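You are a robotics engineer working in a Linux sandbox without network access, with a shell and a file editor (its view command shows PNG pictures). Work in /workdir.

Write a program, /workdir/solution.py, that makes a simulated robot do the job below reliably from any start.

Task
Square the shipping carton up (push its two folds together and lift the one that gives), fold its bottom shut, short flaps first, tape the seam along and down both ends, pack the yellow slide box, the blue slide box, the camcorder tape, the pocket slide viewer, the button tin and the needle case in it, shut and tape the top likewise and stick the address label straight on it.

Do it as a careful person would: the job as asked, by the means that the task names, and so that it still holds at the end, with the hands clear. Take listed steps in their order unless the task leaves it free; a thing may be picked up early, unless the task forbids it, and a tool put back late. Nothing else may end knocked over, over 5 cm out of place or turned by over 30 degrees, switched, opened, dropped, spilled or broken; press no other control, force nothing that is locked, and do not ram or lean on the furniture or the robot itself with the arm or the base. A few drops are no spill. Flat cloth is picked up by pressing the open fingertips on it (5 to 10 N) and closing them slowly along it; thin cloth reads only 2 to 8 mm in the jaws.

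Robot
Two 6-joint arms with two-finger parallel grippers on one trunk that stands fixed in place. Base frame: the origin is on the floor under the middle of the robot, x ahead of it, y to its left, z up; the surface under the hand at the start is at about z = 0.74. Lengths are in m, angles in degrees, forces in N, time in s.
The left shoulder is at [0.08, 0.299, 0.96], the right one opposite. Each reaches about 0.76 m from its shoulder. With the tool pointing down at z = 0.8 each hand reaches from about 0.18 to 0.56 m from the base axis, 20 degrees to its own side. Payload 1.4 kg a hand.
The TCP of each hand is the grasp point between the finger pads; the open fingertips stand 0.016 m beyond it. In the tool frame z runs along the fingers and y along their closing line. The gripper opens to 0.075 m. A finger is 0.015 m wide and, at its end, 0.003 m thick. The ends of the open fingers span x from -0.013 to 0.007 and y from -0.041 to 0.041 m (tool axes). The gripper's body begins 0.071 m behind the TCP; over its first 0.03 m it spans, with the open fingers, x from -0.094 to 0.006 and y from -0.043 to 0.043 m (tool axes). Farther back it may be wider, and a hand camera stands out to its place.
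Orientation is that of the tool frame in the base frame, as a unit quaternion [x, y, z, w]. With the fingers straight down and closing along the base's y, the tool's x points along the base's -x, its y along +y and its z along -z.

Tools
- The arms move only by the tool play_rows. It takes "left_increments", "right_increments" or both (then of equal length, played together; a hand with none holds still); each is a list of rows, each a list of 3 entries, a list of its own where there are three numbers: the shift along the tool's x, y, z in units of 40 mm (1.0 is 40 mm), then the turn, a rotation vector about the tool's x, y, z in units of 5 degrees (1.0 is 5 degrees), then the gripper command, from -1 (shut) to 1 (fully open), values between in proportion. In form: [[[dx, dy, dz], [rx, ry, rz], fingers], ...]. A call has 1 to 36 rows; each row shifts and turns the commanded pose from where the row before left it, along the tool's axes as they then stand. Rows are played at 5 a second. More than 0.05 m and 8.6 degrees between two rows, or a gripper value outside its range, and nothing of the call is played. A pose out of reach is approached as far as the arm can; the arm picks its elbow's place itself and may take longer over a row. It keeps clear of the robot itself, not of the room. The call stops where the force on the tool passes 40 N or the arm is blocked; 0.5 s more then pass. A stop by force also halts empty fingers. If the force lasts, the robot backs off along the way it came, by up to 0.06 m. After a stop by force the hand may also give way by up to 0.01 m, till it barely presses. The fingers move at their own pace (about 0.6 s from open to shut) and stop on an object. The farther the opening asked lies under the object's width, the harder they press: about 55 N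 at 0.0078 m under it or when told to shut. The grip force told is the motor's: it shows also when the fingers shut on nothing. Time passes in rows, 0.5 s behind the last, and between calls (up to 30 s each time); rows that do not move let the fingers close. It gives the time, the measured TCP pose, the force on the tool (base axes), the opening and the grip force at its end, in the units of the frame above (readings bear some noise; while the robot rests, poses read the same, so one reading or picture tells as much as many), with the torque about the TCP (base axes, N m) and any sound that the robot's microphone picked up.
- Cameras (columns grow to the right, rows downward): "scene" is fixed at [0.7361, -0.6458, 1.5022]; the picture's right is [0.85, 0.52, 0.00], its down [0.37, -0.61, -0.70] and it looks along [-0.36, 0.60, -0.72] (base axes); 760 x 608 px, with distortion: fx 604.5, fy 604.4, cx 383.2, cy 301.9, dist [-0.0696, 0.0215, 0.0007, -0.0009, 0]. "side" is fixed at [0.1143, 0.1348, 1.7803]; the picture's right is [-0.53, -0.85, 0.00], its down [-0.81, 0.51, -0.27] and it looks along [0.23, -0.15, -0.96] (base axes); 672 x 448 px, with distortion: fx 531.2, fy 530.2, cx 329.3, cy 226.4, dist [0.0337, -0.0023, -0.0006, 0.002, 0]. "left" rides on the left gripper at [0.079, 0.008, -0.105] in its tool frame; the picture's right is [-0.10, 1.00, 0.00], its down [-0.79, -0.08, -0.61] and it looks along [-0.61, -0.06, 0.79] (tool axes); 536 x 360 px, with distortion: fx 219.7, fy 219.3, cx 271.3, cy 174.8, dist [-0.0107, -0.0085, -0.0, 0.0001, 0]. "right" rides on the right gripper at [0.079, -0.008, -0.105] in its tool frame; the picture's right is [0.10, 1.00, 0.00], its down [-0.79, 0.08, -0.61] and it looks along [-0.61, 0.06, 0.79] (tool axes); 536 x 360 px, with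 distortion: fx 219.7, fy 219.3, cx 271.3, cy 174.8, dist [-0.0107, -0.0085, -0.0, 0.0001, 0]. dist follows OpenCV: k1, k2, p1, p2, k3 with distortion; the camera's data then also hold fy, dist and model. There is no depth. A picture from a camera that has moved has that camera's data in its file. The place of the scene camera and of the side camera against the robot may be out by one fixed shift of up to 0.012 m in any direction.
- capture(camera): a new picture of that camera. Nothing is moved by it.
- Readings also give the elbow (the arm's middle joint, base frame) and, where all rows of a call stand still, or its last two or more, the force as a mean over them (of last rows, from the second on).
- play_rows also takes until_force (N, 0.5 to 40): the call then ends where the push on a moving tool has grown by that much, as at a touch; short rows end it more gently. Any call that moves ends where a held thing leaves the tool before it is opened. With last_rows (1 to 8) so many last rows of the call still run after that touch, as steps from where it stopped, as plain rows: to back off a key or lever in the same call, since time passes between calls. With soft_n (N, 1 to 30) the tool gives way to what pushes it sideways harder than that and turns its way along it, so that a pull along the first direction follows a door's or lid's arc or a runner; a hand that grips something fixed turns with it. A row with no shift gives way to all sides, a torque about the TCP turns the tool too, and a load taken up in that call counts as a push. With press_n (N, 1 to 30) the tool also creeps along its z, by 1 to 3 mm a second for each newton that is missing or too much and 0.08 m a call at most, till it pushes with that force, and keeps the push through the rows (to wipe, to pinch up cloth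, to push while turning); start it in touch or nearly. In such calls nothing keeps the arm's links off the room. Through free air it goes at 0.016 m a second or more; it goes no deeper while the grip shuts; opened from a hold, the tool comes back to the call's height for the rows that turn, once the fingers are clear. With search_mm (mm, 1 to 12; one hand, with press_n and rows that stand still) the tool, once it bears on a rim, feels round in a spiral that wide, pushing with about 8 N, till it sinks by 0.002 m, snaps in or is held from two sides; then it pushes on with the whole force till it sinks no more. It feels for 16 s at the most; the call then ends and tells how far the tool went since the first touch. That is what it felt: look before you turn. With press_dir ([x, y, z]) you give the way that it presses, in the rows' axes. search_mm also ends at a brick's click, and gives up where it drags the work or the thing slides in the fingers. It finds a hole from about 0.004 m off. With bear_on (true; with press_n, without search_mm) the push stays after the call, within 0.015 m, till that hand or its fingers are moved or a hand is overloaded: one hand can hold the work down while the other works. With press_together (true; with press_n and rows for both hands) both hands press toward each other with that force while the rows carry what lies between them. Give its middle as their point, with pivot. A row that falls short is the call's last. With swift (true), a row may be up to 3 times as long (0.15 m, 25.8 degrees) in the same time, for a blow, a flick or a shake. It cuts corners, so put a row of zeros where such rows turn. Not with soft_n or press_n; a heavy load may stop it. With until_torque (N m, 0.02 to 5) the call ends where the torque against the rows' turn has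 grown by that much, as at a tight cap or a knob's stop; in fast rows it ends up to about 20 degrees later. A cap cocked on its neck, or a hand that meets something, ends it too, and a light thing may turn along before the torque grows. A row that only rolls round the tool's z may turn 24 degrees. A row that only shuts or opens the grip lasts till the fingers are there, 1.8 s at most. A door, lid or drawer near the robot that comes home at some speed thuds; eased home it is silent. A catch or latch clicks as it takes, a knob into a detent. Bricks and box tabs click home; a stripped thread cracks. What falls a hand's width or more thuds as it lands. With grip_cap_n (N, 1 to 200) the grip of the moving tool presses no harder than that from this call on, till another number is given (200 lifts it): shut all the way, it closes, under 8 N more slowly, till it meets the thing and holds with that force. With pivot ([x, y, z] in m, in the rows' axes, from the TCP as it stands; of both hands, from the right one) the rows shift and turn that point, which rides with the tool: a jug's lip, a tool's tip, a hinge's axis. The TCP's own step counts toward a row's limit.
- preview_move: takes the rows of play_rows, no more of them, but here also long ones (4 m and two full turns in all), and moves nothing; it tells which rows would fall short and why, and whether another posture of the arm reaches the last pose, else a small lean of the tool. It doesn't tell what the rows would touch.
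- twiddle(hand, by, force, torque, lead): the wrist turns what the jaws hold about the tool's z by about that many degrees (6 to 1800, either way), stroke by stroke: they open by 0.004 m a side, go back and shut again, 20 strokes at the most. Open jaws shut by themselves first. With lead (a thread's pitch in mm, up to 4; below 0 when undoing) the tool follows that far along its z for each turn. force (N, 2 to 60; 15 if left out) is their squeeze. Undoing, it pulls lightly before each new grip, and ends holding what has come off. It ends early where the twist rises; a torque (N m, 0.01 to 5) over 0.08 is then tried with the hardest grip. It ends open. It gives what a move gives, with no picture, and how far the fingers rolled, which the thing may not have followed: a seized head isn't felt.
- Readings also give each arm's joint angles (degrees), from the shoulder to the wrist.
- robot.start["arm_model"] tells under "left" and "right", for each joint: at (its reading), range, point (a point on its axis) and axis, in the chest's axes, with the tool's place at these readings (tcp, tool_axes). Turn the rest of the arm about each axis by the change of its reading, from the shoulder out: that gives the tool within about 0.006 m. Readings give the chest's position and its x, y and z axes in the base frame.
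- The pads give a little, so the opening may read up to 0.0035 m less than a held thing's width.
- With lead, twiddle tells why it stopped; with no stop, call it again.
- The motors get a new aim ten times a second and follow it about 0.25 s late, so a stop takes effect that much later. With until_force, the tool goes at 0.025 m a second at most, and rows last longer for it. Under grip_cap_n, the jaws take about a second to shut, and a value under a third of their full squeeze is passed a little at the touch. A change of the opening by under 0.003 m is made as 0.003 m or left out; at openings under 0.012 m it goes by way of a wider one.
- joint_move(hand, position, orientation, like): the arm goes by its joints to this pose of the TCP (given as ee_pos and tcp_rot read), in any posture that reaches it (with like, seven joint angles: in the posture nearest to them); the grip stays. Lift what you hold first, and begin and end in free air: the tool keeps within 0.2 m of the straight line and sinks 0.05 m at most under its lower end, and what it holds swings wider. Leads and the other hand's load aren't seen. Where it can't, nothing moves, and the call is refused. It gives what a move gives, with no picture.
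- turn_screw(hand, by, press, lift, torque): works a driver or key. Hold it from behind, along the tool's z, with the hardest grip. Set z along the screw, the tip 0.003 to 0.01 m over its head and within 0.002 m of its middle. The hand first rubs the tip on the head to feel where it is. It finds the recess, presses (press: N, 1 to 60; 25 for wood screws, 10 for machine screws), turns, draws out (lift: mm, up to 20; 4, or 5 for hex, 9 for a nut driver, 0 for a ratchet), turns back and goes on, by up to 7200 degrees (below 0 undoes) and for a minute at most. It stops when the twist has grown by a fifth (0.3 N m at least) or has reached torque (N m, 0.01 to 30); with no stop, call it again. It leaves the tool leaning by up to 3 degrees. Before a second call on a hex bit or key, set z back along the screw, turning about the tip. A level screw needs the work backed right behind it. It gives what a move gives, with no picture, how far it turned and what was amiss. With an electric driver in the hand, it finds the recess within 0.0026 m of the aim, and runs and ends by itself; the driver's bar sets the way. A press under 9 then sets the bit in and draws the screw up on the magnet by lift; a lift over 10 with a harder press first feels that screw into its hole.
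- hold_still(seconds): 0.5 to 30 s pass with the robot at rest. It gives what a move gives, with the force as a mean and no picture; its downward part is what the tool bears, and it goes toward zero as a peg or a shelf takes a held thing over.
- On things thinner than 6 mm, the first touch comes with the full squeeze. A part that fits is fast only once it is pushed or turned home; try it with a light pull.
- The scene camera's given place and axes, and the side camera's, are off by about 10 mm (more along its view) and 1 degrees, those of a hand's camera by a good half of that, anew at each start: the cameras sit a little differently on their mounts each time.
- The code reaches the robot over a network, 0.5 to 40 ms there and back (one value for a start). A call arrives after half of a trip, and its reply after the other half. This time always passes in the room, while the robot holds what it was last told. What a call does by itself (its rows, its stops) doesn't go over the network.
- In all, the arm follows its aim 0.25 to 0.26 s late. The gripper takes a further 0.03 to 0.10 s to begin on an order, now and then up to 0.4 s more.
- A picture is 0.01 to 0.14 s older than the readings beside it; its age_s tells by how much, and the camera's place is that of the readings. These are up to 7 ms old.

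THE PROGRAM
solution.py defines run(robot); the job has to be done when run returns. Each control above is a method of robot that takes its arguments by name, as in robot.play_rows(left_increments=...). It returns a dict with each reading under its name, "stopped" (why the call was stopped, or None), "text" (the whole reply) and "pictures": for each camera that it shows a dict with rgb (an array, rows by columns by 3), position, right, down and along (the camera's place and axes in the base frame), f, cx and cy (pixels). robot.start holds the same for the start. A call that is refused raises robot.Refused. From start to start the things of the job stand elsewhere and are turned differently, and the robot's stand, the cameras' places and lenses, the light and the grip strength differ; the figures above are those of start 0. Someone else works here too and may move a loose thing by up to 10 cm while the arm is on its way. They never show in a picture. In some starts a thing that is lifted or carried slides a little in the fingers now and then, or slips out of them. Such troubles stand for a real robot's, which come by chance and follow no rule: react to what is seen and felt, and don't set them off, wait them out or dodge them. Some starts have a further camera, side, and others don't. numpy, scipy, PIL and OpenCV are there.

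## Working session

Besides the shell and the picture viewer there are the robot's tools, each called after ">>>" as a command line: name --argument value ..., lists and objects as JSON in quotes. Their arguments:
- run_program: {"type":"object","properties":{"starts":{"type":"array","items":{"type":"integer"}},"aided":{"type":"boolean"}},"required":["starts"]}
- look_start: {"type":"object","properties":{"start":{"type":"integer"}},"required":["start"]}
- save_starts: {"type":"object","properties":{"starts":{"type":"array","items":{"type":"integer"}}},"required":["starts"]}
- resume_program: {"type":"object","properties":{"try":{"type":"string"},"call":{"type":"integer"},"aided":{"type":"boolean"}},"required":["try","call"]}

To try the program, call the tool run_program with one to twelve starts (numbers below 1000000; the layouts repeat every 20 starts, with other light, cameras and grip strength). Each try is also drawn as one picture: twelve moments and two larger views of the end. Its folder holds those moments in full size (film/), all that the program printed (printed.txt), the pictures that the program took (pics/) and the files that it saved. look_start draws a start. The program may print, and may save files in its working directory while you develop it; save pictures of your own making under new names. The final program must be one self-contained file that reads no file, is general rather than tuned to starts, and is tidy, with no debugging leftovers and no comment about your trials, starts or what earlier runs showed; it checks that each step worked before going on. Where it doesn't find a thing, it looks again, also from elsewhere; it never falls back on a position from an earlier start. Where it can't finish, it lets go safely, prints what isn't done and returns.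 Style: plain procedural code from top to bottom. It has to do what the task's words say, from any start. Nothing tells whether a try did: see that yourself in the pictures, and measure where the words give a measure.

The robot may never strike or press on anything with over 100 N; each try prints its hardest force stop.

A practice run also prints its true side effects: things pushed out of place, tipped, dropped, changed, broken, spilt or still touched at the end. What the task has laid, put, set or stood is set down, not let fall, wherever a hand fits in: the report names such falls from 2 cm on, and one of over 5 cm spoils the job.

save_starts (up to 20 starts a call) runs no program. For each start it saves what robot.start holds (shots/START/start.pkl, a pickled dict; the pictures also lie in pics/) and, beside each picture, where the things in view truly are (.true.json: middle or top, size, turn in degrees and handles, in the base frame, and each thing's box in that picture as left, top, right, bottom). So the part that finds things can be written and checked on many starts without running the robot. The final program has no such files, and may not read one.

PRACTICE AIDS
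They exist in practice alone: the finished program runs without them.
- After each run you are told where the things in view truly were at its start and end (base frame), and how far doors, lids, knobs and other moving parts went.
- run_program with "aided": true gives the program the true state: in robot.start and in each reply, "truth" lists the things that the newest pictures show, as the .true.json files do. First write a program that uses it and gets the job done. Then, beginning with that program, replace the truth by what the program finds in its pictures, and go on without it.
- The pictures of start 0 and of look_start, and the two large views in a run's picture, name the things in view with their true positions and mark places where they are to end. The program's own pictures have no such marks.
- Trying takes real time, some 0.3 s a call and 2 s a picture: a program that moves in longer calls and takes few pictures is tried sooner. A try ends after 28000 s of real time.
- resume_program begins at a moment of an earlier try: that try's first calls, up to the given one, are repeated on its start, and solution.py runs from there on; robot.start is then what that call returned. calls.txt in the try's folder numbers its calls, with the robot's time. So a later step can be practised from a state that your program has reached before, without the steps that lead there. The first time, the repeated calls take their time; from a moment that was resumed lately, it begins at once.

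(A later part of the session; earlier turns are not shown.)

```bash
cd /workdir && cat src/find.py src/model.py
```

```text
# ---------------------------------------------------------------- fitting shapes to pictures

def clear_of(picture, spheres):
    """Mask of the pixels that the balls leave free."""
    rows, columns = picture['rgb'].shape[:2]
    pixels = np.stack(np.meshgrid(np.arange(2, columns, 4), np.arange(2, rows, 4)), -1)
    rays = bearings(picture, pixels) @ picture['T'][:3, :3].T
    free = np.ones(len(rays), bool)
    for middles, radii in spheres:
        to = middles - picture['T'][:3, 3]
        beyond = (to * to).sum(1) - radii ** 2
        free &= (rays @ to[beyond > 0].T < np.sqrt(beyond[beyond > 0])).all(1)
    free = cv2.erode(free.reshape(pixels.shape[:2]).astype(np.uint8), np.ones((3, 3), np.uint8))
    return cv2.resize(free, (columns, rows), interpolation=cv2.INTER_NEAREST)


def tones(rgb):
    """Lightness and two hues, in which shade and colour cast are mere shifts."""
    return np.log(np.asarray(rgb, np.float32) + 20) @ np.float32([[0.33, 1.5, 0], [0.34, -1.5, 1.5], [0.33, 0, -1.5]])


def prepared(picture):
    """The picture with its tones and with the mask of what the arms leave free."""
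    picture = dict(picture, T=camera_place(picture, S['offset'], S['mount']))
    arms = [balls(h, picture['joints'][h] + S['offset'][h], picture['gaps'][h]) for h in HANDS]
    return dict(picture, tones=cv2.GaussianBlur(tones(picture['rgb']), (0, 0), 0.7), clear=clear_of(picture, arms))


def views(*hands):
    return [prepared(look(camera)) for camera in ('scene', *hands)]


def hidden(faces, eye, points):
    behind, rays = np.zeros(len(points), bool), points - eye
    for face in faces:
        sides = np.roll(face, -1, 0) - face
        normal = unit(np.cross(sides[0], sides[1]))
        share = (face[0] - eye) @ normal / (rays @ normal + 1e-12)
        inward = np.cross(normal, sides) / np.linalg.norm(sides, axis=1, keepdims=True)
        within = (eye + share[:, None] * rays) @ inward.T - (face * inward).sum(1)
        behind |= (within > 0).all(1) & (share > 0) & ((1 - share) * np.linalg.norm(rays, axis=1) > 0.004)
    return behind


def ticks(faces):
    """Matrices that make of the faces' corners the two ends of short pieces of their sides."""
    sizes = [len(face) for face in faces]
    corners, first = np.vstack(faces), np.eye(sum(sizes))
    second = first[np.concatenate([np.roll(np.arange(end - n, end), -1) for n, end in zip(sizes, np.cumsum(sizes))])]
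    lines = [np.linspace(a, b, int(np.linalg.norm((b - a) @ corners) / 0.018) + 2) for a, b in zip(first, second)]
    return np.vstack([line[:-1] for line in lines]), np.vstack([line[1:] for line in lines])


def edges_beside(picture, a, b, reach):
    """How well the picture shows an edge at 61 steps across each piece from a to b, and the steps in pixels."""
    u, v = project(picture, a), project(picture, b)
    scale = picture['f'] / apply(inverse(picture['T']), a)[:, 2:]
    step = (v - u)[:, ::-1] * [1, -1] / np.linalg.norm(v - u, axis=1, keepdims=True) * scale * reach / 30
    pixels = np.linspace(u, v, 8, axis=1)[:, 1:-1, None] + np.arange(-32, 33)[:, None] * step[:, None, None]
    across = cv2.remap(picture['tones'], pixels.reshape(-1, 65, 2).astype(np.float32), None, cv2.INTER_CUBIC,
                       borderMode=cv2.BORDER_REPLICATE).reshape(-1, 6, 65, 3).mean(1)
    slope = np.linalg.norm(across[:, 2:] - across[:, :-2], axis=2) / (2 * scale * reach / 30)
    crest = (slope[:, 1:-1] > slope[:, 2:]) & (slope[:, 1:-1] >= slope[:, :-2])
    return crest * (slope ** 2 / (slope ** 2 + 0.04 ** 2))[:, 1:-1], step


def fit(shape, spread, pictures, reaches=(0.03, 0.012, 0.006), guess=0):
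    """The changes, of about the given spread, by which the shape's faces lie best on the pictures' edges."""
    spread, x, chance = np.array(spread, float), np.zeros(len(spread)), np.random.default_rng(0)
    first, second = ticks(shape(guess + x))
    for reach in reaches:
        faces = shape(guess + x * spread)
        a, b = first @ np.vstack(faces), second @ np.vstack(faces)
        middles = (a + b) / 2
        moved = (first + second) / 2 @ [np.vstack(shape(guess + (x + 0.01 * e) * spread)) for e in np.eye(len(x))]
        tables, slopes, weights = [], [], []
        for p in pictures:
            seen = np.all([sample(p, end[None], p['clear'])[0] for end in (a, b)], 0)
            seen &= ~hidden(faces, p['T'][:3, 3], middles) & (np.linalg.norm(project(p, a) - project(p, b), axis=1) > 2)
            if seen.any():
                table, step = edges_beside(p, a[seen], b[seen], reach)
                shifts = project(p, moved[:, seen]) - project(p, middles[seen])
                tables.append(table)
                slopes.append(100 * (shifts * step).sum(2) / (step * step).sum(1))
                weights.append(np.minimum(1, 0.25 / np.linalg.norm(middles[seen] - p['T'][:3, 3], axis=1)))
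        if not tables:
            return guess + x * spread, 0.0
        table, slopes, weights = np.vstack(tables), np.hstack(slopes), np.concatenate(weights)
        near = np.exp(-0.5 * ((np.arange(-40, 41)[:, None] - np.arange(-30, 31)) / (2 + 0.018 / reach)) ** 2)
        table = (table[:, None] * near).max(2) * weights[:, None] / (weights.sum() + 3)
        best = x[None]
        for size in np.geomspace(1.3, 0.08, 12) * reach / reaches[0]:
            steps = chance.normal(0, size, (500, len(x))) * (chance.random((500, len(x))) < 0.5)
            tried = np.vstack([best, best[chance.integers(len(best), size=500)] + steps])
            support = table[np.arange(len(table)), np.clip((tried - x) @ slopes + 40.5, 0, 80).astype(int)].sum(1)
            order = np.argsort(0.002 * (tried ** 2).sum(1) - support)[:25]
            best = tried[order]
        x = best[0]
    return guess + x * spread, support[order[0]]


def seek(shape, spread, pictures, shifts):
    """The best fit from among many first guesses of the place."""
    rough = [fit(shape, spread, pictures, (0.03,), np.r_[shift[:2], np.zeros(len(spread) - 2)]) for shift in shifts]
    rough.sort(key=lambda found: -found[1])
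    return max((fit(shape, spread, pictures, guess=by) for by, _ in rough[:4]), key=lambda found: found[1])


def nudged(T, by):
    """The frame shifted by three lengths and turned about the vertical."""
    return frame(T[:3, 3] + by[:3], turn(Z, by[3]) @ T[:3, :3])


def rigid(faces, T):
    return lambda by: [apply(nudged(T, by), face) for face in faces]


def spot(name, pictures, area):
    """Where in the area the thing's colours fit best, as seen from above, and how well."""
    faces, colours = zip(*LOOKS[name])
    plan = grid(*area, LEVELS[name] + faces[0][0, 2], 0.003)
    seen, total = 0, 1e-9
    for p in pictures:
        rays = p['T'][:3, 3] - plan
        weight = sample(p, plan, p['clear']) * (rays[..., 2] ** 4 * p['f'] / np.linalg.norm(rays, axis=2) ** 5) ** 2
        seen, total = seen + weight[..., None] * (sample(p, plan, p['tones']) - S['wood'][p['name']]), total + weight
    seen = (seen / total[..., None]).astype(np.float32)
    half, found = int(np.linalg.norm(np.vstack(faces)[:, :2], axis=1).max() / 0.003) + 3, []
    for yaw in range(-180, 180, 10):
        paint = np.full((8 * half + 4, 8 * half + 4, 3), WOOD, np.uint8)
        for face, colour in zip(faces, colours):
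            cv2.fillConvexPoly(paint, (4 * half + 2 - (face @ turn(Z, yaw).T)[:, 1::-1] / 0.00075).astype(np.int32), colour)
        pattern = tones(cv2.resize(paint, None, fx=0.25, fy=0.25, interpolation=cv2.INTER_AREA)) - tones(WOOD)
        cover = cv2.dilate((abs(pattern).max(2) > 0.01).astype(np.float32), np.ones((3, 3)))
        alike = sum(cv2.filter2D(seen[..., k], -1, pattern[..., k]) for k in range(3))
        alike *= 2 / (cv2.filter2D((seen * seen).sum(2), -1, cover) + (pattern * pattern).sum())
        found.append((alike.max(), *plan.reshape(-1, 3)[alike.argmax(), :2], LEVELS[name], yaw))
    return placed(*max(found)[1:]), max(found)[0]


# ---------------------------------------------------------------- finding the things

BENCH = (0.08, 0.7, -0.82, 0.72)
ROUND_ABOUT = grid(-0.1, 0.09, -0.1, 0.09, 0, 0.045).reshape(-1, 3)


def set_thing(name, T):
    S['things'][name] = T
    S['solids'][name] = T @ BULK[name][0], BULK[name][1]


def locate(name, pictures, area=BENCH):
    """Note where the pictures show the thing, and tell whether they do."""
    T, score = spot(name, pictures, area)
    by, support = fit(rigid([face for face, _ in LOOKS[name]], T), (0.004, 0.004, 0.002, 6), pictures, (0.012, 0.006))
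    saw(name, pictures, nudged(T, by), score, support)  #D
    if score > 0.55:
        set_thing(name, nudged(T, by))
    return score > 0.55


def find(name, hand):
    """Look for the thing round its last place; failing that, all over the bench and from elsewhere."""
    x, y = S['things'][name][:2, 3]
    if not locate(name, views(hand), (x - 0.22, x + 0.22, y - 0.22, y + 0.22)):
        require(locate(name, look_round(hand)), f'the {name} is nowhere to be seen')
    return S['things'][name]


def look_round(hand):
    pictures = []
    for T in (frame([0.33, 0.42 * SIDE[hand], 1.0], aim(0, 8)), frame([0.38, 0.2 * SIDE[hand], 1.02], aim(0, 10)), PARK[hand]):
        travel(hand, T)
        pictures += views(hand)
    return pictures


def find_all(pictures):
    """Find the things in the survey's pictures, and give the flat carton's frame."""
    pictures, wood = [prepared(p) for p in pictures if p['name'] != 'side'], grid(0.17, 0.55, -0.45, 0.35, BOARD, 0.01)
    S['wood'] = {name: np.median(np.vstack([sample(p, wood, p['tones'])[sample(p, wood, p['clear']) > 0]
                                            for p in pictures if p['name'] == name]), 0) for name in ('scene', *HANDS)}
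    for name in LOOKS:
        hand = 'left' if name in GOODS else 'right'
        require(locate(name, [p for p in pictures if p['name'] in (hand, 'scene')]) or locate(name, look_round(hand)),
                f'the {name} is nowhere to be seen')
    shape, spread = rigid(flat_faces(), np.eye(4)), (0.015, 0.015, 0.002, 2)
    by, _ = seek(shape, spread, pictures[::4], grid(0.28, 0.35, -0.2, 0.3, 0, 0.035).reshape(-1, 3))
    by, support = fit(shape, spread, pictures, (0.012, 0.006), by)
    saw('flat', pictures[-1:], placed(*by), support)  #D
    require(support > 0.22, 'the flat carton is nowhere to be seen')
    return placed(by[0], by[1], 0, by[3])


def find_flat(flat):
    """The frame of the carton that lies flat or a little open; its skew is noted."""
    pictures = views(*HANDS)

    def shape(by):
        lift = np.sin(np.radians(abs(by[4]))) * Z + (1 - np.cos(np.radians(by[4]))) * Y
        return [apply(nudged(flat, by), face + np.outer(np.minimum(LONG - face[:, 1], 2 * WIDE), lift))
                for face in flat_faces()]

    spread = (0.012, 0.012, 0.002, 3, 5)
    by, support = max((fit(shape, spread, pictures, guess=vec(0, 0, 0, 0, a)) for a in (1, 16)), key=lambda f: f[1])
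    if support < 0.25:
        by, support = max((by, support), seek(shape, spread, pictures, ROUND_ABOUT), key=lambda f: f[1])
    S['skew'] = abs(by[4]) - 88
    seen_flat(pictures, shape(by), by, support)  #D
    return nudged(flat, by[:4] * [1, 1, 0, 1])


def set_carton(C, reach=HIGH + FLAP):
    S['carton'] = C
    S['solids']['carton'] = (C @ frame([0, 0, (reach - HIGH - FLAP) / 2]), (LONG, WIDE, (reach + HIGH + FLAP) / 2))


def find_carton(folds, *hands, doubt=4):
    """Note the carton's place and skew, and give its flaps' folds; those that are expected are passed in."""
    C, pictures, upper = S['carton'], views(*hands), vec(*[folds.get(name, 0) for name in HINGES])
    spread = [0.015, 0.015, 0.002, 7, 0.3 if S['turned'] else doubt, *np.where((upper > 5) & (upper < 85), 10, 3)]

    def shape(by):
        return [apply(nudged(C, by), face) for face in carton_faces(S['skew'] + by[4], upper + by[5:], 90 * S['turned'])]

    by, support = fit(shape, spread, pictures)
    if support < 0.38:
        far, better = seek(shape, spread, pictures, ROUND_ABOUT)
        print('    seek', by, support, far, better)  #D
        by = far if better > support + 0.06 else by
    S['skew'] += by[4]
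    set_carton(nudged(C, by[:4] * [1, 1, 0, 1]), HIGH + FLAP * np.cos(np.radians(upper.min())))
    seen_carton(pictures, C, by, upper, support)  #D
    return dict(zip(HINGES, upper + by[5:]))


def find_gun_in_hand():
    """The hand's hold on the gun, which may have slid and swung between the pads."""
    del S['carried']['right']
    H, faces = pose('right'), [face for face, _ in LOOKS['tape gun']]

    def slid(by):
        return frame(by[:3], turn([0, by[3], by[4]], 1)) @ inverse(S['gun hold'])

    pictures = [prepared(look('right'))]
    by, support = fit(lambda by: [apply(H @ slid(by), face) for face in faces], (0.005, 0.001, 0.004, 4, 1), pictures)
    seen_gun(pictures, H @ slid(by), by, support)  #D
    return inverse(slid(by))


# ---------------------------------------------------------------- the things of the job

BOARD = 0.749
TIP = vec(0, 0, 0.016)

# The carton's frame is in its middle, with x along the seam and z toward the flaps in hand.
LONG, WIDE, HIGH, FLAP = 0.11, 0.075, 0.048, 0.075
HINGES = {'left': frame([-LONG, 0, 0.044], turn(Z, -90)), 'right': frame([LONG, 0, 0.044], turn(Z, 90)),
          'front': frame([0, -WIDE, HIGH]), 'back': frame([0, WIDE, HIGH], turn(Z, 180))}
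ON_FLAPS, ON_SIDE, ON_BOTTOM = BOARD + 0.124, BOARD + 0.077, BOARD + 0.05
LYING = np.array([-Y, Z, -X]).T

# The gun's frame has x from the handle to the nose and z out of its upper side.
ROLLER = vec(0.141, -0.050, 0)
TURNING_GRIP = frame([-0.045, -0.0176, 0], aim(0, 0))
TAPING_GRIP = frame([-0.041, -0.0176, 0], aim(0, 0, 180))
GUN_BALLS = np.array([(x, -0.0176, 0, 0.02) for x in (-0.138, -0.105, -0.075)]
                     + [(0.038, 0.01, 0, 0.053), (0.12, -0.035, 0, 0.032)])

# Sizes of the goods in the order of packing, each with its place: row, the hand's lean, and what it is laid on.
GOODS = {'pocket slide viewer': ((0.056, 0.060, 0.034), 1, 36, None),
         'button tin': ((0.054, 0.054, 0.026), -1, 36, None),
         'yellow slide box': ((0.075, 0.054, 0.030), 1, 8, None),
         'blue slide box': ((0.075, 0.054, 0.030), -1, 8, None),
         'camcorder tape': ((0.075, 0.053, 0.018), 0.6, 8, 'yellow slide box'),
         'needle case': ((0.080, 0.030, 0.020), -1, 8, 'blue slide box')}


def crease(name, skew):
    """Frame of a flap's crease when the short walls are off square by the skew, the front wall staying put."""
    T = HINGES[name]
    aside = (turn(Z, skew) @ Y - Y) * (T[1, 3] + WIDE)
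    return frame(T[:3, 3] + aside, turn(Z, skew * (name in HANDS)) @ T[:3, :3])


def flap(name, angle=0):
    """Frame of a flap folded in by the angle: x along its crease, y out of its inner face."""
    return S['carton'] @ crease(name, S['skew']) @ frame([0, 0, 0], turn(X, -angle))


def heading(T):
    return angle_of(T[1, 0], T[0, 0])


def placed(x, y, z, yaw):
    return frame([x, y, z], turn(Z, yaw))


def rectangle(x0, x1, y0, y1, z):
    return np.array([[x0, y0, z], [x1, y0, z], [x1, y1, z], [x0, y1, z]])


def carton_faces(skew, upper, lower):
    """Walls and flaps of the carton, with the upper flaps folded in the order of HINGES and the lower ones alike."""
    faces = []
    for name, fold in zip(HINGES, upper):
        T, w = crease(name, skew), WIDE if name in HANDS else LONG
        card = rectangle(0.002 - w, w - 0.002, 0, FLAP, 0.002)
        faces += [apply(T, rectangle(-w, w, -2 * T[2, 3], 0, 0.002) @ turn(X, -90)),
                  apply(T, card @ turn(X, fold - 90)), apply(T, card @ turn(X, lower - 90)) * [1, 1, -1]]
    return faces


def flat_faces():
    """The upper side of the flat carton, in a frame on the floor under the middle of its lower long wall."""
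    faces = [rectangle(*x, *y, 0) for h, y in ((0.044, (-0.038, 0.108)), (HIGH, (-0.258, -0.042)))
             for x in ((h, h + FLAP), (-h - FLAP, -h), (-h, h))]
    return [face + np.outer(BOARD + np.interp(face[:, 1], [-0.04, 0.11], [0.012, 0.007]), Z) for face in faces]


def disc(x, y, z, radius):
    return vec(x, y, z) + turn(Z, np.arange(0, 360, 20)) @ (1.015 * radius * X)


def labelled(size, colour, a, b):
    x, y, z = np.array(size) / 2
    return [(rectangle(-x, x, -y, y, z), colour), (rectangle(-a, a, -b, b, z), PAPER)]


# The upper sides of the things, in the colours that they have beside such wood.
WOOD, PAPER, RED, SLATE = (178, 140, 94), (222, 215, 198), (195, 75, 68), (68, 68, 68)
LOOKS = {'yellow slide box': labelled((0.075, 0.054, 0.030), (235, 195, 65), 0.03, 0.015),
         'blue slide box': labelled((0.075, 0.054, 0.030), (65, 90, 145), 0.03, 0.015),
         'camcorder tape': labelled((0.075, 0.053, 0.018), SLATE, 0.0305, 0.015),
         'needle case': labelled((0.080, 0.030, 0.020), (72, 118, 72), 0.033, 0.0085),
         'button tin': [(disc(0, 0, 0.013, 0.027), (170, 62, 58)), (disc(0, 0, 0.013, 0.0205), PAPER)],
         'pocket slide viewer': [(rectangle(-0.028, 0.028, -0.03, 0.03, 0.017), PAPER),
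                                 (rectangle(-0.021, 0.021, -0.023, 0.008, 0.017), (55, 58, 60)),
                                 (rectangle(-0.026, 0.026, 0.0175, 0.0205, 0.017), SLATE)],
         'tape gun': [(disc(0.038, 0.01, 0.024, 0.053), (205, 135, 65)), (disc(0.038, 0.01, 0.024, 0.0365), RED),
                      (rectangle(-0.153, -0.02, -0.0286, -0.0066, 0.0135), RED), (disc(0.141, -0.05, 0.025, 0.012), SLATE)],
         'address label': [(rectangle(-0.025, 0.083, -0.058, 0.058, 0), (85, 85, 85)),
                           (rectangle(-0.057, 0.057, -0.038, 0.038, 0), (235, 230, 225))]}
LEVELS = {name: BOARD + size[2] / 2 for name, (size, *_) in GOODS.items()} | {'tape gun': 0.778, 'address label': 0.824}
BULK = ({name: (np.eye(4), vec(*size) / 2) for name, (size, *_) in GOODS.items()}
        | {'tape gun': (np.eye(4), (0.154, 0.063, 0.029)), 'address label': (frame([0.013, 0, -0.04]), (0.07, 0.058, 0.04))})
```

```bash
cd /workdir && cat src/see.py src/kin.py src/dbg.py src/aid.py tools/mk.py; ls tools
```

```text
# ---------------------------------------------------------------- cameras

def given_place(picture):
    u, _, v = np.linalg.svd(np.array([picture['right'], picture['down'], picture['along']], float).T)
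    return frame(picture['position'], u @ v)


def camera_place(picture, offset, mount):
    name = picture['name']
    return forward(name, picture['joints'][name] + offset[name]) @ mount[name] if name in HANDS else mount[name]


def look(camera):
    """A new picture, with the arms' state and the camera's true place."""
    picture = dict(S['robot'].capture(camera=camera)['pictures'][camera], name=camera,
                   joints={h: link_angles(h) for h in HANDS}, gaps={h: width(h) for h in HANDS})
    carrier = reading(S['reply'], camera) if camera in HANDS else np.eye(4)
    S['mount'].setdefault(camera, inverse(carrier) @ given_place(picture))
    return dict(picture, T=camera_place(picture, S['offset'], S['mount']))


def lens(picture):
    K = np.array([[picture['f'], 0, picture['cx']], [0, picture.get('fy', picture['f']), picture['cy']], [0, 0, 1]])
    return K, np.array(picture.get('dist', np.zeros(5)), float)


def project(picture, points):
    K, (k1, k2, p1, p2, k3) = lens(picture)
    c = apply(inverse(picture['T']), points)
    depth = np.maximum(c[..., 2], 1e-3)
    x, y = c[..., 0] / depth, c[..., 1] / depth
    r = np.minimum(x * x + y * y, 10)
    s = 1 + k1 * r + k2 * r * r + k3 * r ** 3
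    u = (x * s + 2 * p1 * x * y + p2 * (r + 2 * x * x)) * K[0, 0] + K[0, 2]
    v = (y * s + p1 * (r + 2 * y * y) + 2 * p2 * x * y) * K[1, 1] + K[1, 2]
    unseen = (c[..., 2] < 0.01) | (r > 1.5 * (K[0, 2] ** 2 + K[1, 2] ** 2) / K[0, 0] ** 2)
    return np.where(unseen[..., None], -99.0, np.stack([u, v], -1))


def bearings(picture, pixels):
    n = cv2.undistortPoints(np.asarray(pixels, float).reshape(-1, 1, 2), *lens(picture)).reshape(-1, 2)
    rays = np.c_[n, np.ones(len(n))]
    return rays / np.linalg.norm(rays, axis=1, keepdims=True)


def on_plane(picture, pixels, height):
    rays, eye = bearings(picture, pixels) @ picture['T'][:3, :3].T, picture['T'][:3, 3]
    return eye + rays * ((height - eye[2]) / np.minimum(rays[:, 2:], -1e-3))


def grid(x0, x1, y0, y1, z, step):
    x, y = np.meshgrid(np.arange(x1, x0, -step), np.arange(y1, y0, -step), indexing='ij')
    return np.stack([x, y, np.full(x.shape, z)], -1)


def sample(picture, points, image=None):
    return cv2.remap(picture['rgb'] if image is None else image, project(picture, points).astype(np.float32),
                     None, cv2.INTER_LINEAR)


def features(picture, mask):
    """SIFT points of the picture itself and of the table as seen from above."""
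    sift = cv2.SIFT_create(nfeatures=600, contrastThreshold=0.015, edgeThreshold=8, enable_precise_upscale=True)
    grey = cv2.cvtColor(picture['rgb'], cv2.COLOR_RGB2GRAY)
    plan = grid(0.1, 0.7, -0.75, 0.65, 0.755, 0.0016)
    seen = cv2.erode(sample(picture, plan, mask), np.ones((13, 13), np.uint8))
    pixels, marks = [np.zeros((0, 2))], [np.zeros((0, 128), np.float32)]
    for flat, image, allowed in ((False, grey, mask), (True, sample(picture, plan, grey), seen)):
        points, found = sift.detectAndCompute(image, allowed)
        small = [p.size < 14 for p in points]
        if any(small):
            uv = np.array([p.pt for p in points])[small]
            if flat:
                uv = project(picture, plan[0, 0] - 0.0016 * np.c_[uv[:, 1], uv[:, 0], np.zeros(len(uv))])
            pixels.append(uv)
            marks.append(found[small])
    pixels, marks = np.vstack(pixels), np.vstack(marks)
    return pixels, bearings(picture, pixels), np.sqrt(marks / marks.sum(1, keepdims=True))


def matches(first, second, A, B):
    """Bearings of the points that two pictures, taken at about A and B, have in common."""
    alike = first[2] @ second[2].T
    j = alike.argmax(1)
    best = alike.max(1)
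    i = np.nonzero((best > 0.92) & (alike.max(0)[j] == best))[0]
    j = j[i]
    same = abs(second[0][j][:, None] - second[0]).sum(2) < 4
    clear = 1 - best[i] < 0.7 * (1 - np.where(same, 0, alike[i]).max(1, initial=0))
    a, b = first[1][i[clear]], second[1][j[clear]]
    ra, rb, base = a @ A[:3, :3].T, b @ B[:3, :3].T, unit(B[:3, 3] - A[:3, 3])
    normal = np.cross(base, ra)
    likely = (abs((normal * rb).sum(1)) < 0.22 * np.linalg.norm(normal, axis=1)) & (ra @ base > rb @ base - 0.2)
    a, b = a[likely], b[likely]
    if len(a) >= 14:
        good = cv2.findEssentialMat(a[:, :2] / a[:, 2:], b[:, :2] / b[:, 2:], np.eye(3), cv2.RANSAC, 0.99, 0.0045)[1]
        if good is not None and np.count_nonzero(good) >= 12:
            return a[good.ravel() > 0], b[good.ravel() > 0]
    return a[:0], b[:0]


def epipolar(places, I, J, a, b, focal):
    """Pixels by which matched bearings miss each other."""
    ra, rb = np.einsum('nij,nj->ni', places[I, :3, :3], a), np.einsum('nij,nj->ni', places[J, :3, :3], b)
    base = places[J, :3, 3] - places[I, :3, 3]
    ca, cb = np.cross(base, ra), np.cross(base, rb)
    return (ra * cb).sum(1) / np.sqrt((cb * cb).sum(1) / focal[I] ** 2 + (ca * ca).sum(1) / focal[J] ** 2)


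def finger_marks(pictures):
    """Mask of what the open hand leaves free in its own pictures, and the pixels of its two tips."""
    light = np.percentile([p['rgb'][..., 0] for p in pictures], 65, axis=0).astype(np.float32)
    dark, bright = np.percentile(light[120:200, 170:370], [4, 70])
    _, labels = cv2.connectedComponents((light < (dark + bright) / 2).astype(np.uint8))
    hand = labels == np.bincount(labels[260:][labels[260:] > 0]).argmax()
    tips = []
    for left in (150, 268):
        v, u = np.nonzero(hand[:, left:left + 118])
        top, column = v.min() - 5, int(u[v < v.min() + 2].mean()) + left - 7
        patch = cv2.resize(light[top:top + 14, column:column + 15], None, fx=4, fy=4, interpolation=cv2.INTER_CUBIC)
        v, u = np.nonzero(patch < np.percentile(patch, [4, 70]).mean())
        tips.append([(u[v < v.min() + 8].mean() + 0.5) / 4 - 0.5 + column, v.min() / 4 - 0.5 + top])
    hand[285:, 100:440] = True
    return cv2.erode((~hand).astype(np.uint8) * 255, np.ones((11, 11), np.uint8)), np.array(tips)


def calibrate(pictures):
    """Fit the encoders' offsets and the cameras' true places to pictures of the resting table."""
    fixed = [p['name'] for p in pictures if p['name'] not in HANDS]
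    own = {h: [p for p in pictures if p['name'] == h] for h in HANDS}
    marks = {h: finger_marks(own[h]) for h in HANDS}
    found = [features(p, np.full(p['rgb'].shape[:2], 255, np.uint8) if p['name'] in fixed else marks[p['name']][0])
             for p in pictures]
    pairs = [(i, j, *matches(found[i], found[j], pictures[i]['T'], pictures[j]['T']))
             for i in range(len(pictures)) for j in range(i)]
    I, J = (np.concatenate([np.full(len(p[2]), p[k]) for p in pairs]) for k in (0, 1))
    a, b = (np.vstack([p[k] for p in pairs]) for k in (2, 3))
    focal = np.array([p['f'] for p in pictures])
    spread = np.ravel([[2, 1, 1, 3, 3, 4]] * 2 + [[0.005, 0.005, 0.01, 0.5, 0.5, 0.5]] * 2
                      + [[0.015, 0.015, 0.02, 1, 1, 1]] * len(fixed))

    def unpack(x):
        rows = (x * spread).reshape(-1, 6)
        return dict(zip(HANDS, rows)), {name: S['mount'][name] @ frame(by[:3], turn(by[3:], 1))
                                        for name, by in zip([*HANDS, *fixed], rows[2:])}

    def misses(x):
        offset, mount = unpack(x)
        places = np.array([camera_place(p, offset, mount) for p in pictures])
        tips = [project(dict(own[h][0], T=mount[h]), [[0.0047, -0.0395, 0.016], [0.0047, 0.0395, 0.016]])
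                - marks[h][1] for h in HANDS]
        return np.r_[epipolar(places, I, J, a, b, focal), np.ravel(tips)]

    x = np.zeros(len(spread))
    for scale in (40, 20, 10, 5, 3, 2, 1.5, 1.5, 1.5):
        miss = misses(x)
        weight = np.r_[np.full(len(I), 0.35), np.full(8, 2.0)] / np.sqrt(1 + (miss / scale) ** 2) ** 1.5
        slopes = np.array([(misses(x + 1e-3 * e) - miss) / 1e-3 for e in np.eye(len(x))]) * weight
        x -= np.linalg.solve(slopes @ slopes.T + np.eye(len(x)), slopes @ (miss * weight) + x)
    miss = misses(x)
    S['offset'], S['mount'] = unpack(x)
    for h in HANDS:
        S['goal'][h] = pose(h)
    return np.count_nonzero(abs(miss) < 1), np.median(abs(miss)), miss[-8:]


def raise_frame(by):
    """Shift the arms and the scene camera together, as a touch on the board tells."""
    for place in (*SHOULDERS.values(), S['mount']['scene'][:3, 3]):
        place[2] += by


# Tool place (y toward the hand's own side), heading, lean and roll of the calibration views.
SURVEY = ((0.30, 0.22, 0.99, -10, 5, 50), (0.33, 0.33, 0.93, 0, -12, 0), (0.45, 0.25, 0.98, -60, 25, 0),
          (0.44, 0.05, 0.94, -80, 10, -40), (0.40, -0.05, 1.08, -45, 35, -50), (0.33, -0.08, 0.93, -50, 10, 10),
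          (0.33, 0.02, 0.96, 30, 25, 0), (0.28, 0.10, 0.95, -40, -8, -30), (0.28, 0.30, 0.98, -50, 35, -40),
          (0.36, 0.27, 0.95, 60, 8, -10), (0.27, 0.33, 1.0, 0, 0, -20))


def survey():
    pictures = []
    move(PARK)
    for hand in HANDS:
        s = SIDE[hand]
        for x, y, z, yaw, lean, roll in SURVEY:
            go(hand, frame([x, s * y, z], aim(s * yaw, lean, s * roll)), wait=2)
            pictures.append(look(hand))
        go(hand, PARK[hand], wait=2)
        pictures.append(look(hand))
    return pictures + [look(name) for name in S['robot'].start['pictures'] if name not in HANDS]
import re

import numpy as np
import cv2
from scipy.spatial.transform import Rotation as Rot
from scipy.optimize import least_squares

HANDS = ('left', 'right')
SIDE = {'left': 1.0, 'right': -1.0}
X, Y, Z = np.eye(3)
DOWN = np.diag([-1.0, 1.0, -1.0])
LIMITS = np.array([[-148, 148], [-88, 118], [-70, 85], [-88, 88], [-88, 88], [-118, 118]], float)
LINKS = np.array([[0.02, 0, 0], [0, 0, 0.264], [0.245, 0, 0.06], [0.074, 0, 0], [0.1663, 0, 0], [0, 0, -0.044]])
SHOULDERS = {hand: np.array([0.06, 0.3 * SIDE[hand], 0.96]) for hand in HANDS}
AXES = (Z, Y, Y, Y, Z, X)
TOOL_AT_ZERO = np.array([[0, 0, 1.0], [0, 1, 0], [-1, 0, 0]])


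def vec(*a):
    return np.array(a, float)


def unit(v):
    return np.asarray(v, float) / np.linalg.norm(v)


def turn(axis, degrees):
    """Rotation by the axis' length times the degrees, of which there may be many."""
    if np.ndim(degrees) == 0:
        return cv2.Rodrigues(np.asarray(axis, float) * np.radians(degrees))[0]
    return Rot.from_rotvec(np.outer(degrees, axis), degrees=True).as_matrix().reshape(*np.shape(degrees), 3, 3)


def rotvec(R):
    return np.degrees(Rot.from_matrix(R).as_rotvec())


def frame(p, R=np.eye(3)):
    T = np.zeros(np.broadcast_shapes(np.shape(p)[:-1], R.shape[:-2]) + (4, 4))
    T[..., :3, :3], T[..., :3, 3], T[..., 3, 3] = R, p, 1
    return T


def inverse(T):
    return frame(-T[:3, :3].T @ T[:3, 3], T[:3, :3].T)


def apply(T, points):
    return np.asarray(points, float) @ T[:3, :3].T + T[:3, 3]


def joints_of(reply, hand):
    q, s = reply[hand + '_joint angles'], -SIDE[hand]
    return vec(s * q[0], q[1], q[3] - 90, q[4], -s * (q[5] - 90), s * q[6])


def chain(hand, q):
    """Tool frame, joint points and joint axes for the joint angles q."""
    R = turn(Z, 0 * q[..., 0])
    p = R @ SHOULDERS[hand]
    points, axes = [], []
    for k, (axis, link) in enumerate(zip(AXES, LINKS)):
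        points.append(p)
        axes.append(R @ axis)
        R = R @ turn(axis, q[..., k])
        p = p + R @ link
    return frame(p, R @ TOOL_AT_ZERO), np.stack(points, -2), np.stack(axes, -2)


def forward(hand, q):
    return chain(hand, q)[0]


def angle_of(y, x):
    return np.degrees(np.arctan2(y, x))


def joints_for(hand, T):
    """Joint angles, elbow up, that put the tool at T."""
    T = np.asarray(T)
    w = T[..., :3, :] @ vec(-0.044, 0, -0.1663, 1) - SHOULDERS[hand]
    a1 = angle_of(w[..., 1], w[..., 0])
    z = (turn(Z, -a1) @ T[..., :3, :3])[..., 2]
    pitch = (angle_of(-z[..., 2], z[..., 0]) + 90) % 360 - 90
    a5 = np.degrees(np.arcsin(np.clip(z[..., 1], -1, 1)))
    r = np.hypot(w[..., 0], w[..., 1]) - 0.02 - 0.074 * np.cos(np.radians(pitch))
    h = w[..., 2] + 0.074 * np.sin(np.radians(pitch))
    upper, fore = 0.264, np.hypot(0.245, 0.06)
    fold = (r * r + h * h - upper ** 2 - fore ** 2) / (2 * upper * fore)
    bend = np.arccos(np.clip(fold, -1, 1))
    a2 = angle_of(r, h) - angle_of(fore * np.sin(bend), upper + fore * np.cos(bend))
    a3 = np.degrees(bend) - angle_of(0.245, 0.06)
    rest = np.swapaxes(turn(Z, a1) @ turn(Y, pitch) @ turn(Z, a5), -1, -2) @ T[..., :3, :3]
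    return np.stack([a1, a2, a3, pitch - a2 - a3, a5, angle_of(rest[..., 2, 1], rest[..., 1, 1])], -1)


def margin(hand, T):
    """Degrees that the nearest joint has left at the pose T."""
    q = joints_for(hand, T)
    return np.minimum(q - LIMITS[:, 0], LIMITS[:, 1] - q).min(-1)


def aim(yaw=0.0, lean=0.0, roll=0.0):
    """Tool axes: fingers leant from straight down toward the heading yaw, then rolled."""
    return turn(Z, yaw) @ turn(Y, -lean) @ DOWN @ turn(Z, roll)

import pickle,base64,zlib,time
np.set_printoptions(precision=3,suppress=True,linewidth=200)
say=print
def print(*a):
    with open('log.txt','a') as f: say(*a,file=f)
class Counter:
    def __init__(s,robot,n): s.r=robot; s.n=n; s.start=robot.start; s.Refused=robot.Refused; s.truth={}
    def __getattr__(s,k):
        def f(**a):
            out=getattr(s.r,k)(**a); s.n+=1
            if out.get('stopped'): print('  STOP',s.n,out['stopped'][:200])
            for line in out['text'].split('\n'):
                if any(w in line for w in ('sound','short','heard','note')): print('  TXT',s.n,line[:200])
            if k=='capture':
                for t in out.get('truth',[]): s.truth[t['name']]=t
            return out
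        return f
def check(name):
    S['shoulders']=SHOULDERS; S['nsnap']=NSNAP[0]
    pickle.dump(({k:v for k,v in S.items() if k!='robot'},S['robot'].n),open(f'ck_{name}.pkl','wb'))
    print('CHECK',name,S['robot'].n,'t',S['reply']['t'])
NSNAP=[0]
def snap(name,cams=('scene','side'),say=True):
    S['robot'].truth={}; out=[]
    for c in cams:
        out.append(look(c))
    T=S['robot'].truth
    pickle.dump((out,T,{h:pose(h) for h in HANDS},{k:v for k,v in S['reply'].items() if k not in('pictures','truth')}),open(f'snap_{NSNAP[0]:03d}_{name}.pkl','wb'))
    if say:
        c=T.get('shipping carton',{})
        print(NSNAP[0],name,c.get('centre'),c.get('yaw'),c.get('tilt'),angles(T))
    S['robot'].truth={}
    NSNAP[0]+=1
    return T
def tell(*hands):
    for h in hands:
        P=pose(h); G=S['goal'][h]
        print('   ',h,P[:3,3],'err',((P[:3,3]-G[:3,3])*1000).round(1),rotvec(P[:3,:3]@G[:3,:3].T).round(1),'F',S['reply'][h+'_ft_force'],'w',width(h))
def start(robot):
    if STATE is None:
        begin(Counter(robot,0)); S['truth0']={t['name']:t for t in robot.start.get('truth',[])}
        return None
    st,n,STAGE=min(pickle.loads(zlib.decompress(base64.b64decode(STATE))),key=lambda s:abs(s[0]['reply']['t']-robot.start['t'])/1000+sum(abs(np.subtract(s[0]['reply'][k],robot.start[k])).sum() for k in('left_ee_pos','right_ee_pos')))
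    SHOULDERS.update(st.get('shoulders',{})); NSNAP[0]=st.get('nsnap',0)
    begin(robot); S.update(st); S['robot']=Counter(robot,n)
    S.setdefault('push',{h:np.zeros(3) for h in HANDS})
    S.setdefault('load',{h:(np.zeros(3),np.zeros(3)) for h in HANDS})
    return STAGE
def force(h,at=None):
    at=S['contact'][h] if at is None else at
    q=joints_for(h,reading(S['reply'],h)); T,P,A=chain(h,q+S['offset'][h])
    tau=np.radians(joints_for(h,S['command'][h])-q-give(h,q,*S['load'][h]))*STIFFNESS
    J=np.cross(A,apply(T,at)-P); w=1/(np.radians(FRICTION)*STIFFNESS)
    return np.linalg.lstsq(J*w[:,None],tau*w,rcond=None)[0].round(1)
def tf(*hands):
    print('     ',*[f"{h[0]} {apply(pose(h),S['contact'][h])} e{((apply(pose(h),S['contact'][h])-apply(S['goal'][h],S['contact'][h]))*1000).round().astype(int)} f{force(h)}" for h in hands])
def part(T,n):
    t=T.get('shipping carton '+n); return None if t is None else np.array(t['centre'])
def parts(T):
    print('     ',' '.join(''.join(w[0] for w in n.split()[2:])+str(t['centre']) for n,t in T.items() if 'now' in t))
def model_parts(th,flap):
    c,s=np.cos(np.radians(th)),np.sin(np.radians(th)); out={}
    walls={'front':(vec(-.075*c,-.075*s,0),Y,.048),'back':(vec(.075*c,.075*s,0),-Y,.048),'right':(vec(.11,0,0),vec(-s,c,0),.044),'left':(vec(-.11,0,0),vec(s,-c,0),.044)}
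    for n,(p,inw,h) in walls.items():
        out[n+' wall']=p
        for e,sg in(('bottom',1),('top',-1)):
            a=np.radians(flap.get(f'{n} {e} flap',0)); out[f'{n} {e} flap']=p+sg*Z*(h+.0375*np.cos(a))+inw*.0375*np.sin(a)
    return out
def true_carton(T,guess,th=90):
    obs={n[16:]:np.array(t['centre']) for n,t in T.items() if n.startswith('shipping carton ') and 'now' in t}
    if 'shipping carton' in T: obs['front wall']=np.array(T['shipping carton']['centre'])
    fl={n[16:]:t['now'] for n,t in T.items() if 'now' in t}
    th=fl.get('left wall',fl.get('right wall',180-fl.get('back wall',180-th))); M=model_parts(th,fl)
    def un(x): return frame(guess[:3,3]+x[:3],turn(x[3:],57.3)@guess[:3,:3])
    r=least_squares(lambda x:np.r_[np.ravel([apply(un(x),M[n])-p for n,p in obs.items()]),x*1e-3],np.zeros(6)); C=un(r.x)
    ('    carton',C[:3,3],'x',C[:3,0],'z',C[:3,2],'head %.1f th %.0f res %.4f'%(np.degrees(np.arctan2(C[1,0],C[0,0])),th,abs(r.fun).max()))
    return C,th
def note(name,*cams):
    if cams: snap(name,cams)
    else: print(name)
    print('     ',*[f"{h[0]} {apply(pose(h),S['contact'][h])} e{((apply(pose(h),S['contact'][h])-apply(S['goal'][h],S['contact'][h]))*1000).round().astype(int)} f{force(h).round().astype(int)} w{width(h)*1000:.1f}" for h in HANDS])
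def mark(name): check(name+'%d'%S['turned'])
def rolled(step):
    C=S['carton']; print('   roll',np.round(step,3),(apply(inverse(C)@pose('right'),S['contact']['right'])*1000).round(),(C[:3,:3].T@force('right')).round(1))
def keep(name,pics,faces):
    T=dict(S['robot'].truth); S['robot'].truth={}
    if len(pics)<7:
        pickle.dump(([{k:v for k,v in p.items() if k!='tones'} for p in pics],T,{h:pose(h) for h in HANDS},{k:v for k,v in S['reply'].items() if k not in('pictures','truth')},faces,{k:S.get(k) for k in('carton','skew','turned','wood','gun hold','things')}),open(f'snap_{NSNAP[0]:03d}_{name.split()[-1]}.pkl','wb'))
    NSNAP[0]+=1; return T
def saw(name,pics,G,*scores):
    T=keep(name,pics,[apply(G,f) for f in ([f for f,_ in LOOKS[name]] if name in LOOKS else flat_faces())]) if len(pics)<7 else S['robot'].truth
    t=T.get({'tape gun':'red tape gun','flat':'shipping carton'}.get(name,name))
    print(NSNAP[0]-1,name,G[:3,3],'%.0f'%heading(G),np.round(scores,2),*(('vs truth',((G[:3,3]-t['centre'])*1000).round(),round((heading(G)-t['yaw']+45)%90-45),'tilt',t['tilt']) if t else ()))
def angles(T): return ' '.join(''.join(w[0] for w in n.split()[2:])+'=%d'%t['now'] for n,t in sorted(T.items()) if 'now' in t and abs(t['now'])>1)
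def seen_carton(pics,C0,by,upper,support):
    C=S['carton']; T=keep('carton',pics,[apply(shifted(C,0,0,by[2]),f) for f in carton_faces(S['skew'],upper+by[5:],90*S['turned'])]); F=frame([0,0,0],turn(X,180*S['turned'])); tr=''
    if sum('now' in t for t in T.values())>2:
        mid=C@frame((turn(Z,S['skew'])@Y-Y)*WIDE); B=true_carton(T,mid@F,90+S['skew'])[0]@F
        tr='vs truth %s %.1f tilt %.0f'%(((mid-B)[:3,3]*1000).round(),heading(C)-heading(B),np.linalg.norm(rotvec(B[:3,:3]@C[:3,:3].T)[:2]))
    print(NSNAP[0]-1,'carton',C[:3,3],'%.1f'%heading(C),'by',(by[:3]*1000).round(),'%.1f'%by[3],'th %.0f'%(90+S['skew']),(upper+by[5:]).round(),'s%.2f'%support,tr,angles(T))
def seen_gun(pics,G,by,support):
    saw('tape gun',pics,G,support); print('    slid',(by[:3]*1000).round(),by[3:].round(1))
def seen_flat(pics,faces,by,support):
    T=keep('flat',pics,faces); print(NSNAP[0]-1,'flat by',(by[:3]*1000).round(),by[3:].round(1),'s%.2f'%support,T.get('shipping carton',{}).get('centre'),angles(T))
# LAST=stage mk.py driver [run:ck[=stage] ...]
import sys,pickle,base64,zlib,os,glob
parts=['kin','arm','see','model','find','job','dbg','aid']
s=''.join(open(f'src/{p}.py').read() for p in parts)
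s+=f"LAST={os.environ.get('LAST')!r}\n"; states=[]
for a in sys.argv[2:]:
    r,ck=a.split(':'); ck,_,stage=ck.partition('='); d=(glob.glob(f'runs/{r}')+glob.glob(f'runs/{r}*'))[0]
    st,n=pickle.load(open(f'{d}/ck_{ck}.pkl','rb')); st['reply']={k:v for k,v in st['reply'].items() if k!='pictures'}
    states.append((st,n,stage or ck)); print('resume',d,n)
s+=f"STATE={base64.b64encode(zlib.compress(pickle.dumps(states))) if states else None!r}\n"+open(sys.argv[1]).read()
open('solution.py','w').write(s); compile(s,'solution.py','exec')
body.py
dry.py
fit1.py
fit2.py
fit3.py
fit4.py
fit5.py
guard.py
guard2.py
lay.py
lg.sh
lib.py
mk.py
mont.py
rep.py
sfm.py
sv.py
trk.py
```

```bash
cd /workdir && cat tools/lg.sh tools/sv.py tools/rep.py; cat tools/dry.py; ls runs | tail -12; ls runs/068_start8 | head -30; cat runs/068_start8/printed.txt
```

```text
# lg.sh run from to [grep -v pattern]
awk "/CHECK $2 /,/CHECK $3 /" runs/$1/log.txt | grep -v -E "^sweep|^ +~|^    [a-zA-Z_]+[\(\[ ].*[\(=]|Traceback|^$|left the tool|${4:-ZZZ}" | sed 's/  */ /g; s/\[ /[/g; s/\. / /g; s/\.\]/]/g; s/File "solution.py", //; s/ [a-z]*f=-\?1\b//g; s/ [br]w=[0-9]*//g; s/0\.\([0-9]\)/.\1/g' | cut -c1-200 | awk '/^ (l |roll|TXT)/{printf " |%s",$0; next}{printf "\n%s",$0}' | sed 's/TXT [0-9]* heard://g; s/ roll \[[^]]*\]/ /g'; echo
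# sv.py run 'pat[:cam],...' cols width [cx cy cz r]: montage of snaps with the fitted faces
exec(open('/workdir/tools/lib.py').read())
r,pat=sys.argv[1:3]; cols=int(sys.argv[3]); w=int(sys.argv[4]); ims=[];labs=[]
for r in r.split(','):
  for q in pat.split(','):
    q,_,cams=q.partition(':')
    for f in sorted(glob.glob(f'{rd(r)}/snap_{q}*.pkl')):
        d=pickle.load(open(f,'rb'))
        for p in d[0]:
            if cams and p['name'][0] not in cams: continue
            im=p['rgb'][...,::-1].copy()
            if len(d)>4 and len(sys.argv)<6: im=drawn(p,d[4],w)
            elif p['name'] in HANDS: im=cv2.resize(cv2.rotate(im,cv2.ROTATE_180)[:,28:508],(w,w*3//4),interpolation=cv2.INTER_CUBIC)
            else:
                v=np.array(sys.argv[5:9] or [0.37,-0.06,0.87,0.25],float); c=v[:3]; u=project(p,c); k=w/(2*v[3]*p['f']/np.linalg.norm(c-p['T'][:3,3]))
                im=cv2.warpAffine(im,np.array([[k,0,w/2-k*u[0]],[0,k,w*3/8-k*u[1]]]),(w,w*3//4),flags=cv2.INTER_CUBIC)
            ims.append((255*(im/255.)**0.8).astype(np.uint8)); labs.append(r[-2:]+' '+os.path.basename(f)[5:-4])
montage(ims,'/workdir/v/m.png',cols,w,labs)
def rep(f,*pairs):
    p=f if '/' in f else f'/workdir/src/{f}.py'; s=open(p).read()
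    for a,b in zip(pairs[::2],pairs[1::2]):
        assert s.count(a)==1,(s.count(a),a); s=s.replace(a,b)
    open(p,'w').write(s)
# dry.py layout [-v]: ideal robot, reports reach and clearance by line of job.py
exec(open('/workdir/tools/lib.py').read())
import traceback,time
LOG={}; HELD=[0]
class Fake:
    Refused=Exception
    def __init__(s): s.T={h:PARK[h].copy() for h in HANDS}; s.w={h:0.075 for h in HANDS}; s.t=0; s.n=0; s.start=s.reply()
    def reply(s):
        r={'stopped':None,'text':'heard: rip snap','t':s.t,'pictures':{}}
        for h in HANDS:
            q=joints_for(h,s.T[h])-FRICTION*S.get('way',{h:0})[h]; k=-SIDE[h]
            if 'push' in S: q=q-give(h,q,S['push'][h],S['contact'][h])-give(h,q,*S['load'][h])
            T=forward(h,q)
            r.update({h+'_ee_pos':T[:3,3],h+'_tcp_rot':Rot.from_matrix(T[:3,:3]).as_quat(),h+'_width':s.w[h],h+'_joint angles':[k*q[0],q[1],0,q[2]+90,q[3],90-k*q[4],k*q[5]]})
        return r
    def hold_still(s,seconds): s.t+=seconds; return s.reply()
    def play_rows(s,**a):
        fr=[f for f in traceback.extract_stack() if f.filename=='job.py']; key=STAGE+' '+'/'.join(str(f.lineno) for f in fr); s.n+=1
        hs=[h for h in HANDS if h+'_increments' in a]
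        for i in range(len(a[hs[0]+'_increments'])):
            for h in hs:
                d,r,g=a[h+'_increments'][i]; s.T[h]=s.T[h]@frame(np.array(d)*0.04,turn(r,5)); s.w[h]=max((g+1)*0.0375,HELD[0] if h=='left' else 0)
            s.t+=0.2; r=s.reply(); q={h:joints_of(r,h) for h in HANDS}; B={h:balls(h,q[h],s.w[h]) for h in HANDS}
            oth=[v for k,v in S['solids'].items() if k!='carton']
            v=[min(margin(h,s.T[h]) for h in hs),apart(*B.values())*1000,min(room(B[h],STAND[:2]) for h in hs)*1000,min(room(B[h],oth) for h in hs)*1000,min(room(B[h],[S['solids']['carton']]) for h in hs)*1000 if 'carton' in S['solids'] and any(f.name in('travel','swing') for f in traceback.extract_stack()) else 999]
            LOG[key]=np.minimum(LOG.get(key,v),v)
        s.t+=0.5; return s.reply()
def note(*a): pass
mark=rolled=check=note
def require(*a): pass
TR=truth_of(int(sys.argv[1]))
FL=placed(*TR['shipping carton']['centre'][:2],0,0)
def find_flat(f): S['skew']+=6; return f
def raise_frame(b): pass
def pushing(h): return vec(5,5,-5)
def find_carton(folds,*c,**k):
    set_carton(S['carton'],HIGH+FLAP*np.cos(np.radians(min(folds.get(n,0) for n in HINGES))))
    if folds: S['skew']=0
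    return {n:folds.get(n,0) for n in HINGES}
def find(n,h): set_thing(n,S['things'][n]); return S['things'][n]
def find_gun_in_hand(): return S['gun hold']
_pick,_release=pick,release
def pick(n):
    HELD[0]=GOODS[n][0][1]; G=S['things'][n]; H=best_hold(n,G); h=_pick(n)
    if '-p' in sys.argv: say('  ',STAGE,n,G[:2,3].round(2),'lean %.0f side %.0f'%(np.degrees(np.arcsin(-H[2,0]))-GOODS[n][2],np.degrees(np.arcsin(H[2,1]))))
    return h
def release(*a): HELD[0]=0; _release(*a)
def survey(): pass
def calibrate(p): pass
def find_all(p):
    for n in GOODS:
        t=TR.get(n,{'centre':[0.23,FL[1,3]+0.185,0.766],'yaw':-90}); set_thing(n,placed(*t['centre'],t['yaw']))
    set_thing('tape gun',FL@placed(0.041,-0.357,0.778,5)); set_thing('address label',FL@frame([0.107,-0.5,0.824])); return nudged(FL,vec(-0.006,0,0,float(os.environ.get('YAW',3))))
say=print
def print(*a): pass
STAGE=''
src=open('/workdir/exp/j1.py').read(); exec(src[:src.index('def run(')].replace('survey.pkl','/dev/null'))
begin(Fake())
for n in [n[2:] for n in list(globals()) if n.startswith('s_')]:
    STAGE=n; t=time.time()
    try: globals()['s_'+n]()
    except Failed as e: say('FAILED',n,e,[f.lineno for f in traceback.extract_tb(e.__traceback__) if f.filename=='job.py']); break
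say(sys.argv[1],'t %.0f calls %d'%(S['robot'].t,S['robot'].n),'[margin arms stand things carton]')
for k,v in LOG.items():
    if '-v' in sys.argv or np.any(v<[5,15,8,0,0]): say('  ',k,v.round().astype(int))
066_start1
066_start14
066_start8
066_start9
067_start1
067_start10
067_start14
067_start8
068_start1
068_start10
068_start14
068_start8
calls.txt
ck_aside.pkl
ck_blue1.pkl
ck_button1.pkl
ck_cal.pkl
ck_camcorder1.pkl
ck_clear.pkl
ck_folded.pkl
ck_gun0.pkl
ck_lying.pkl
ck_needle1.pkl
ck_open0.pkl
ck_packed.pkl
ck_pocket1.pkl
ck_shorts.pkl
ck_shorts2.pkl
ck_started.pkl
ck_started2.pkl
ck_stood.pkl
ck_taped.pkl
ck_taped0.pkl
ck_tube.pkl
ck_upright.pkl
ck_yellow1.pkl
film.png
log.txt
printed.txt
snap_000_flat.pkl
snap_001_viewer.pkl
snap_002_pick.pkl
FAILED folded2 the hand did not get hold of a flap
```

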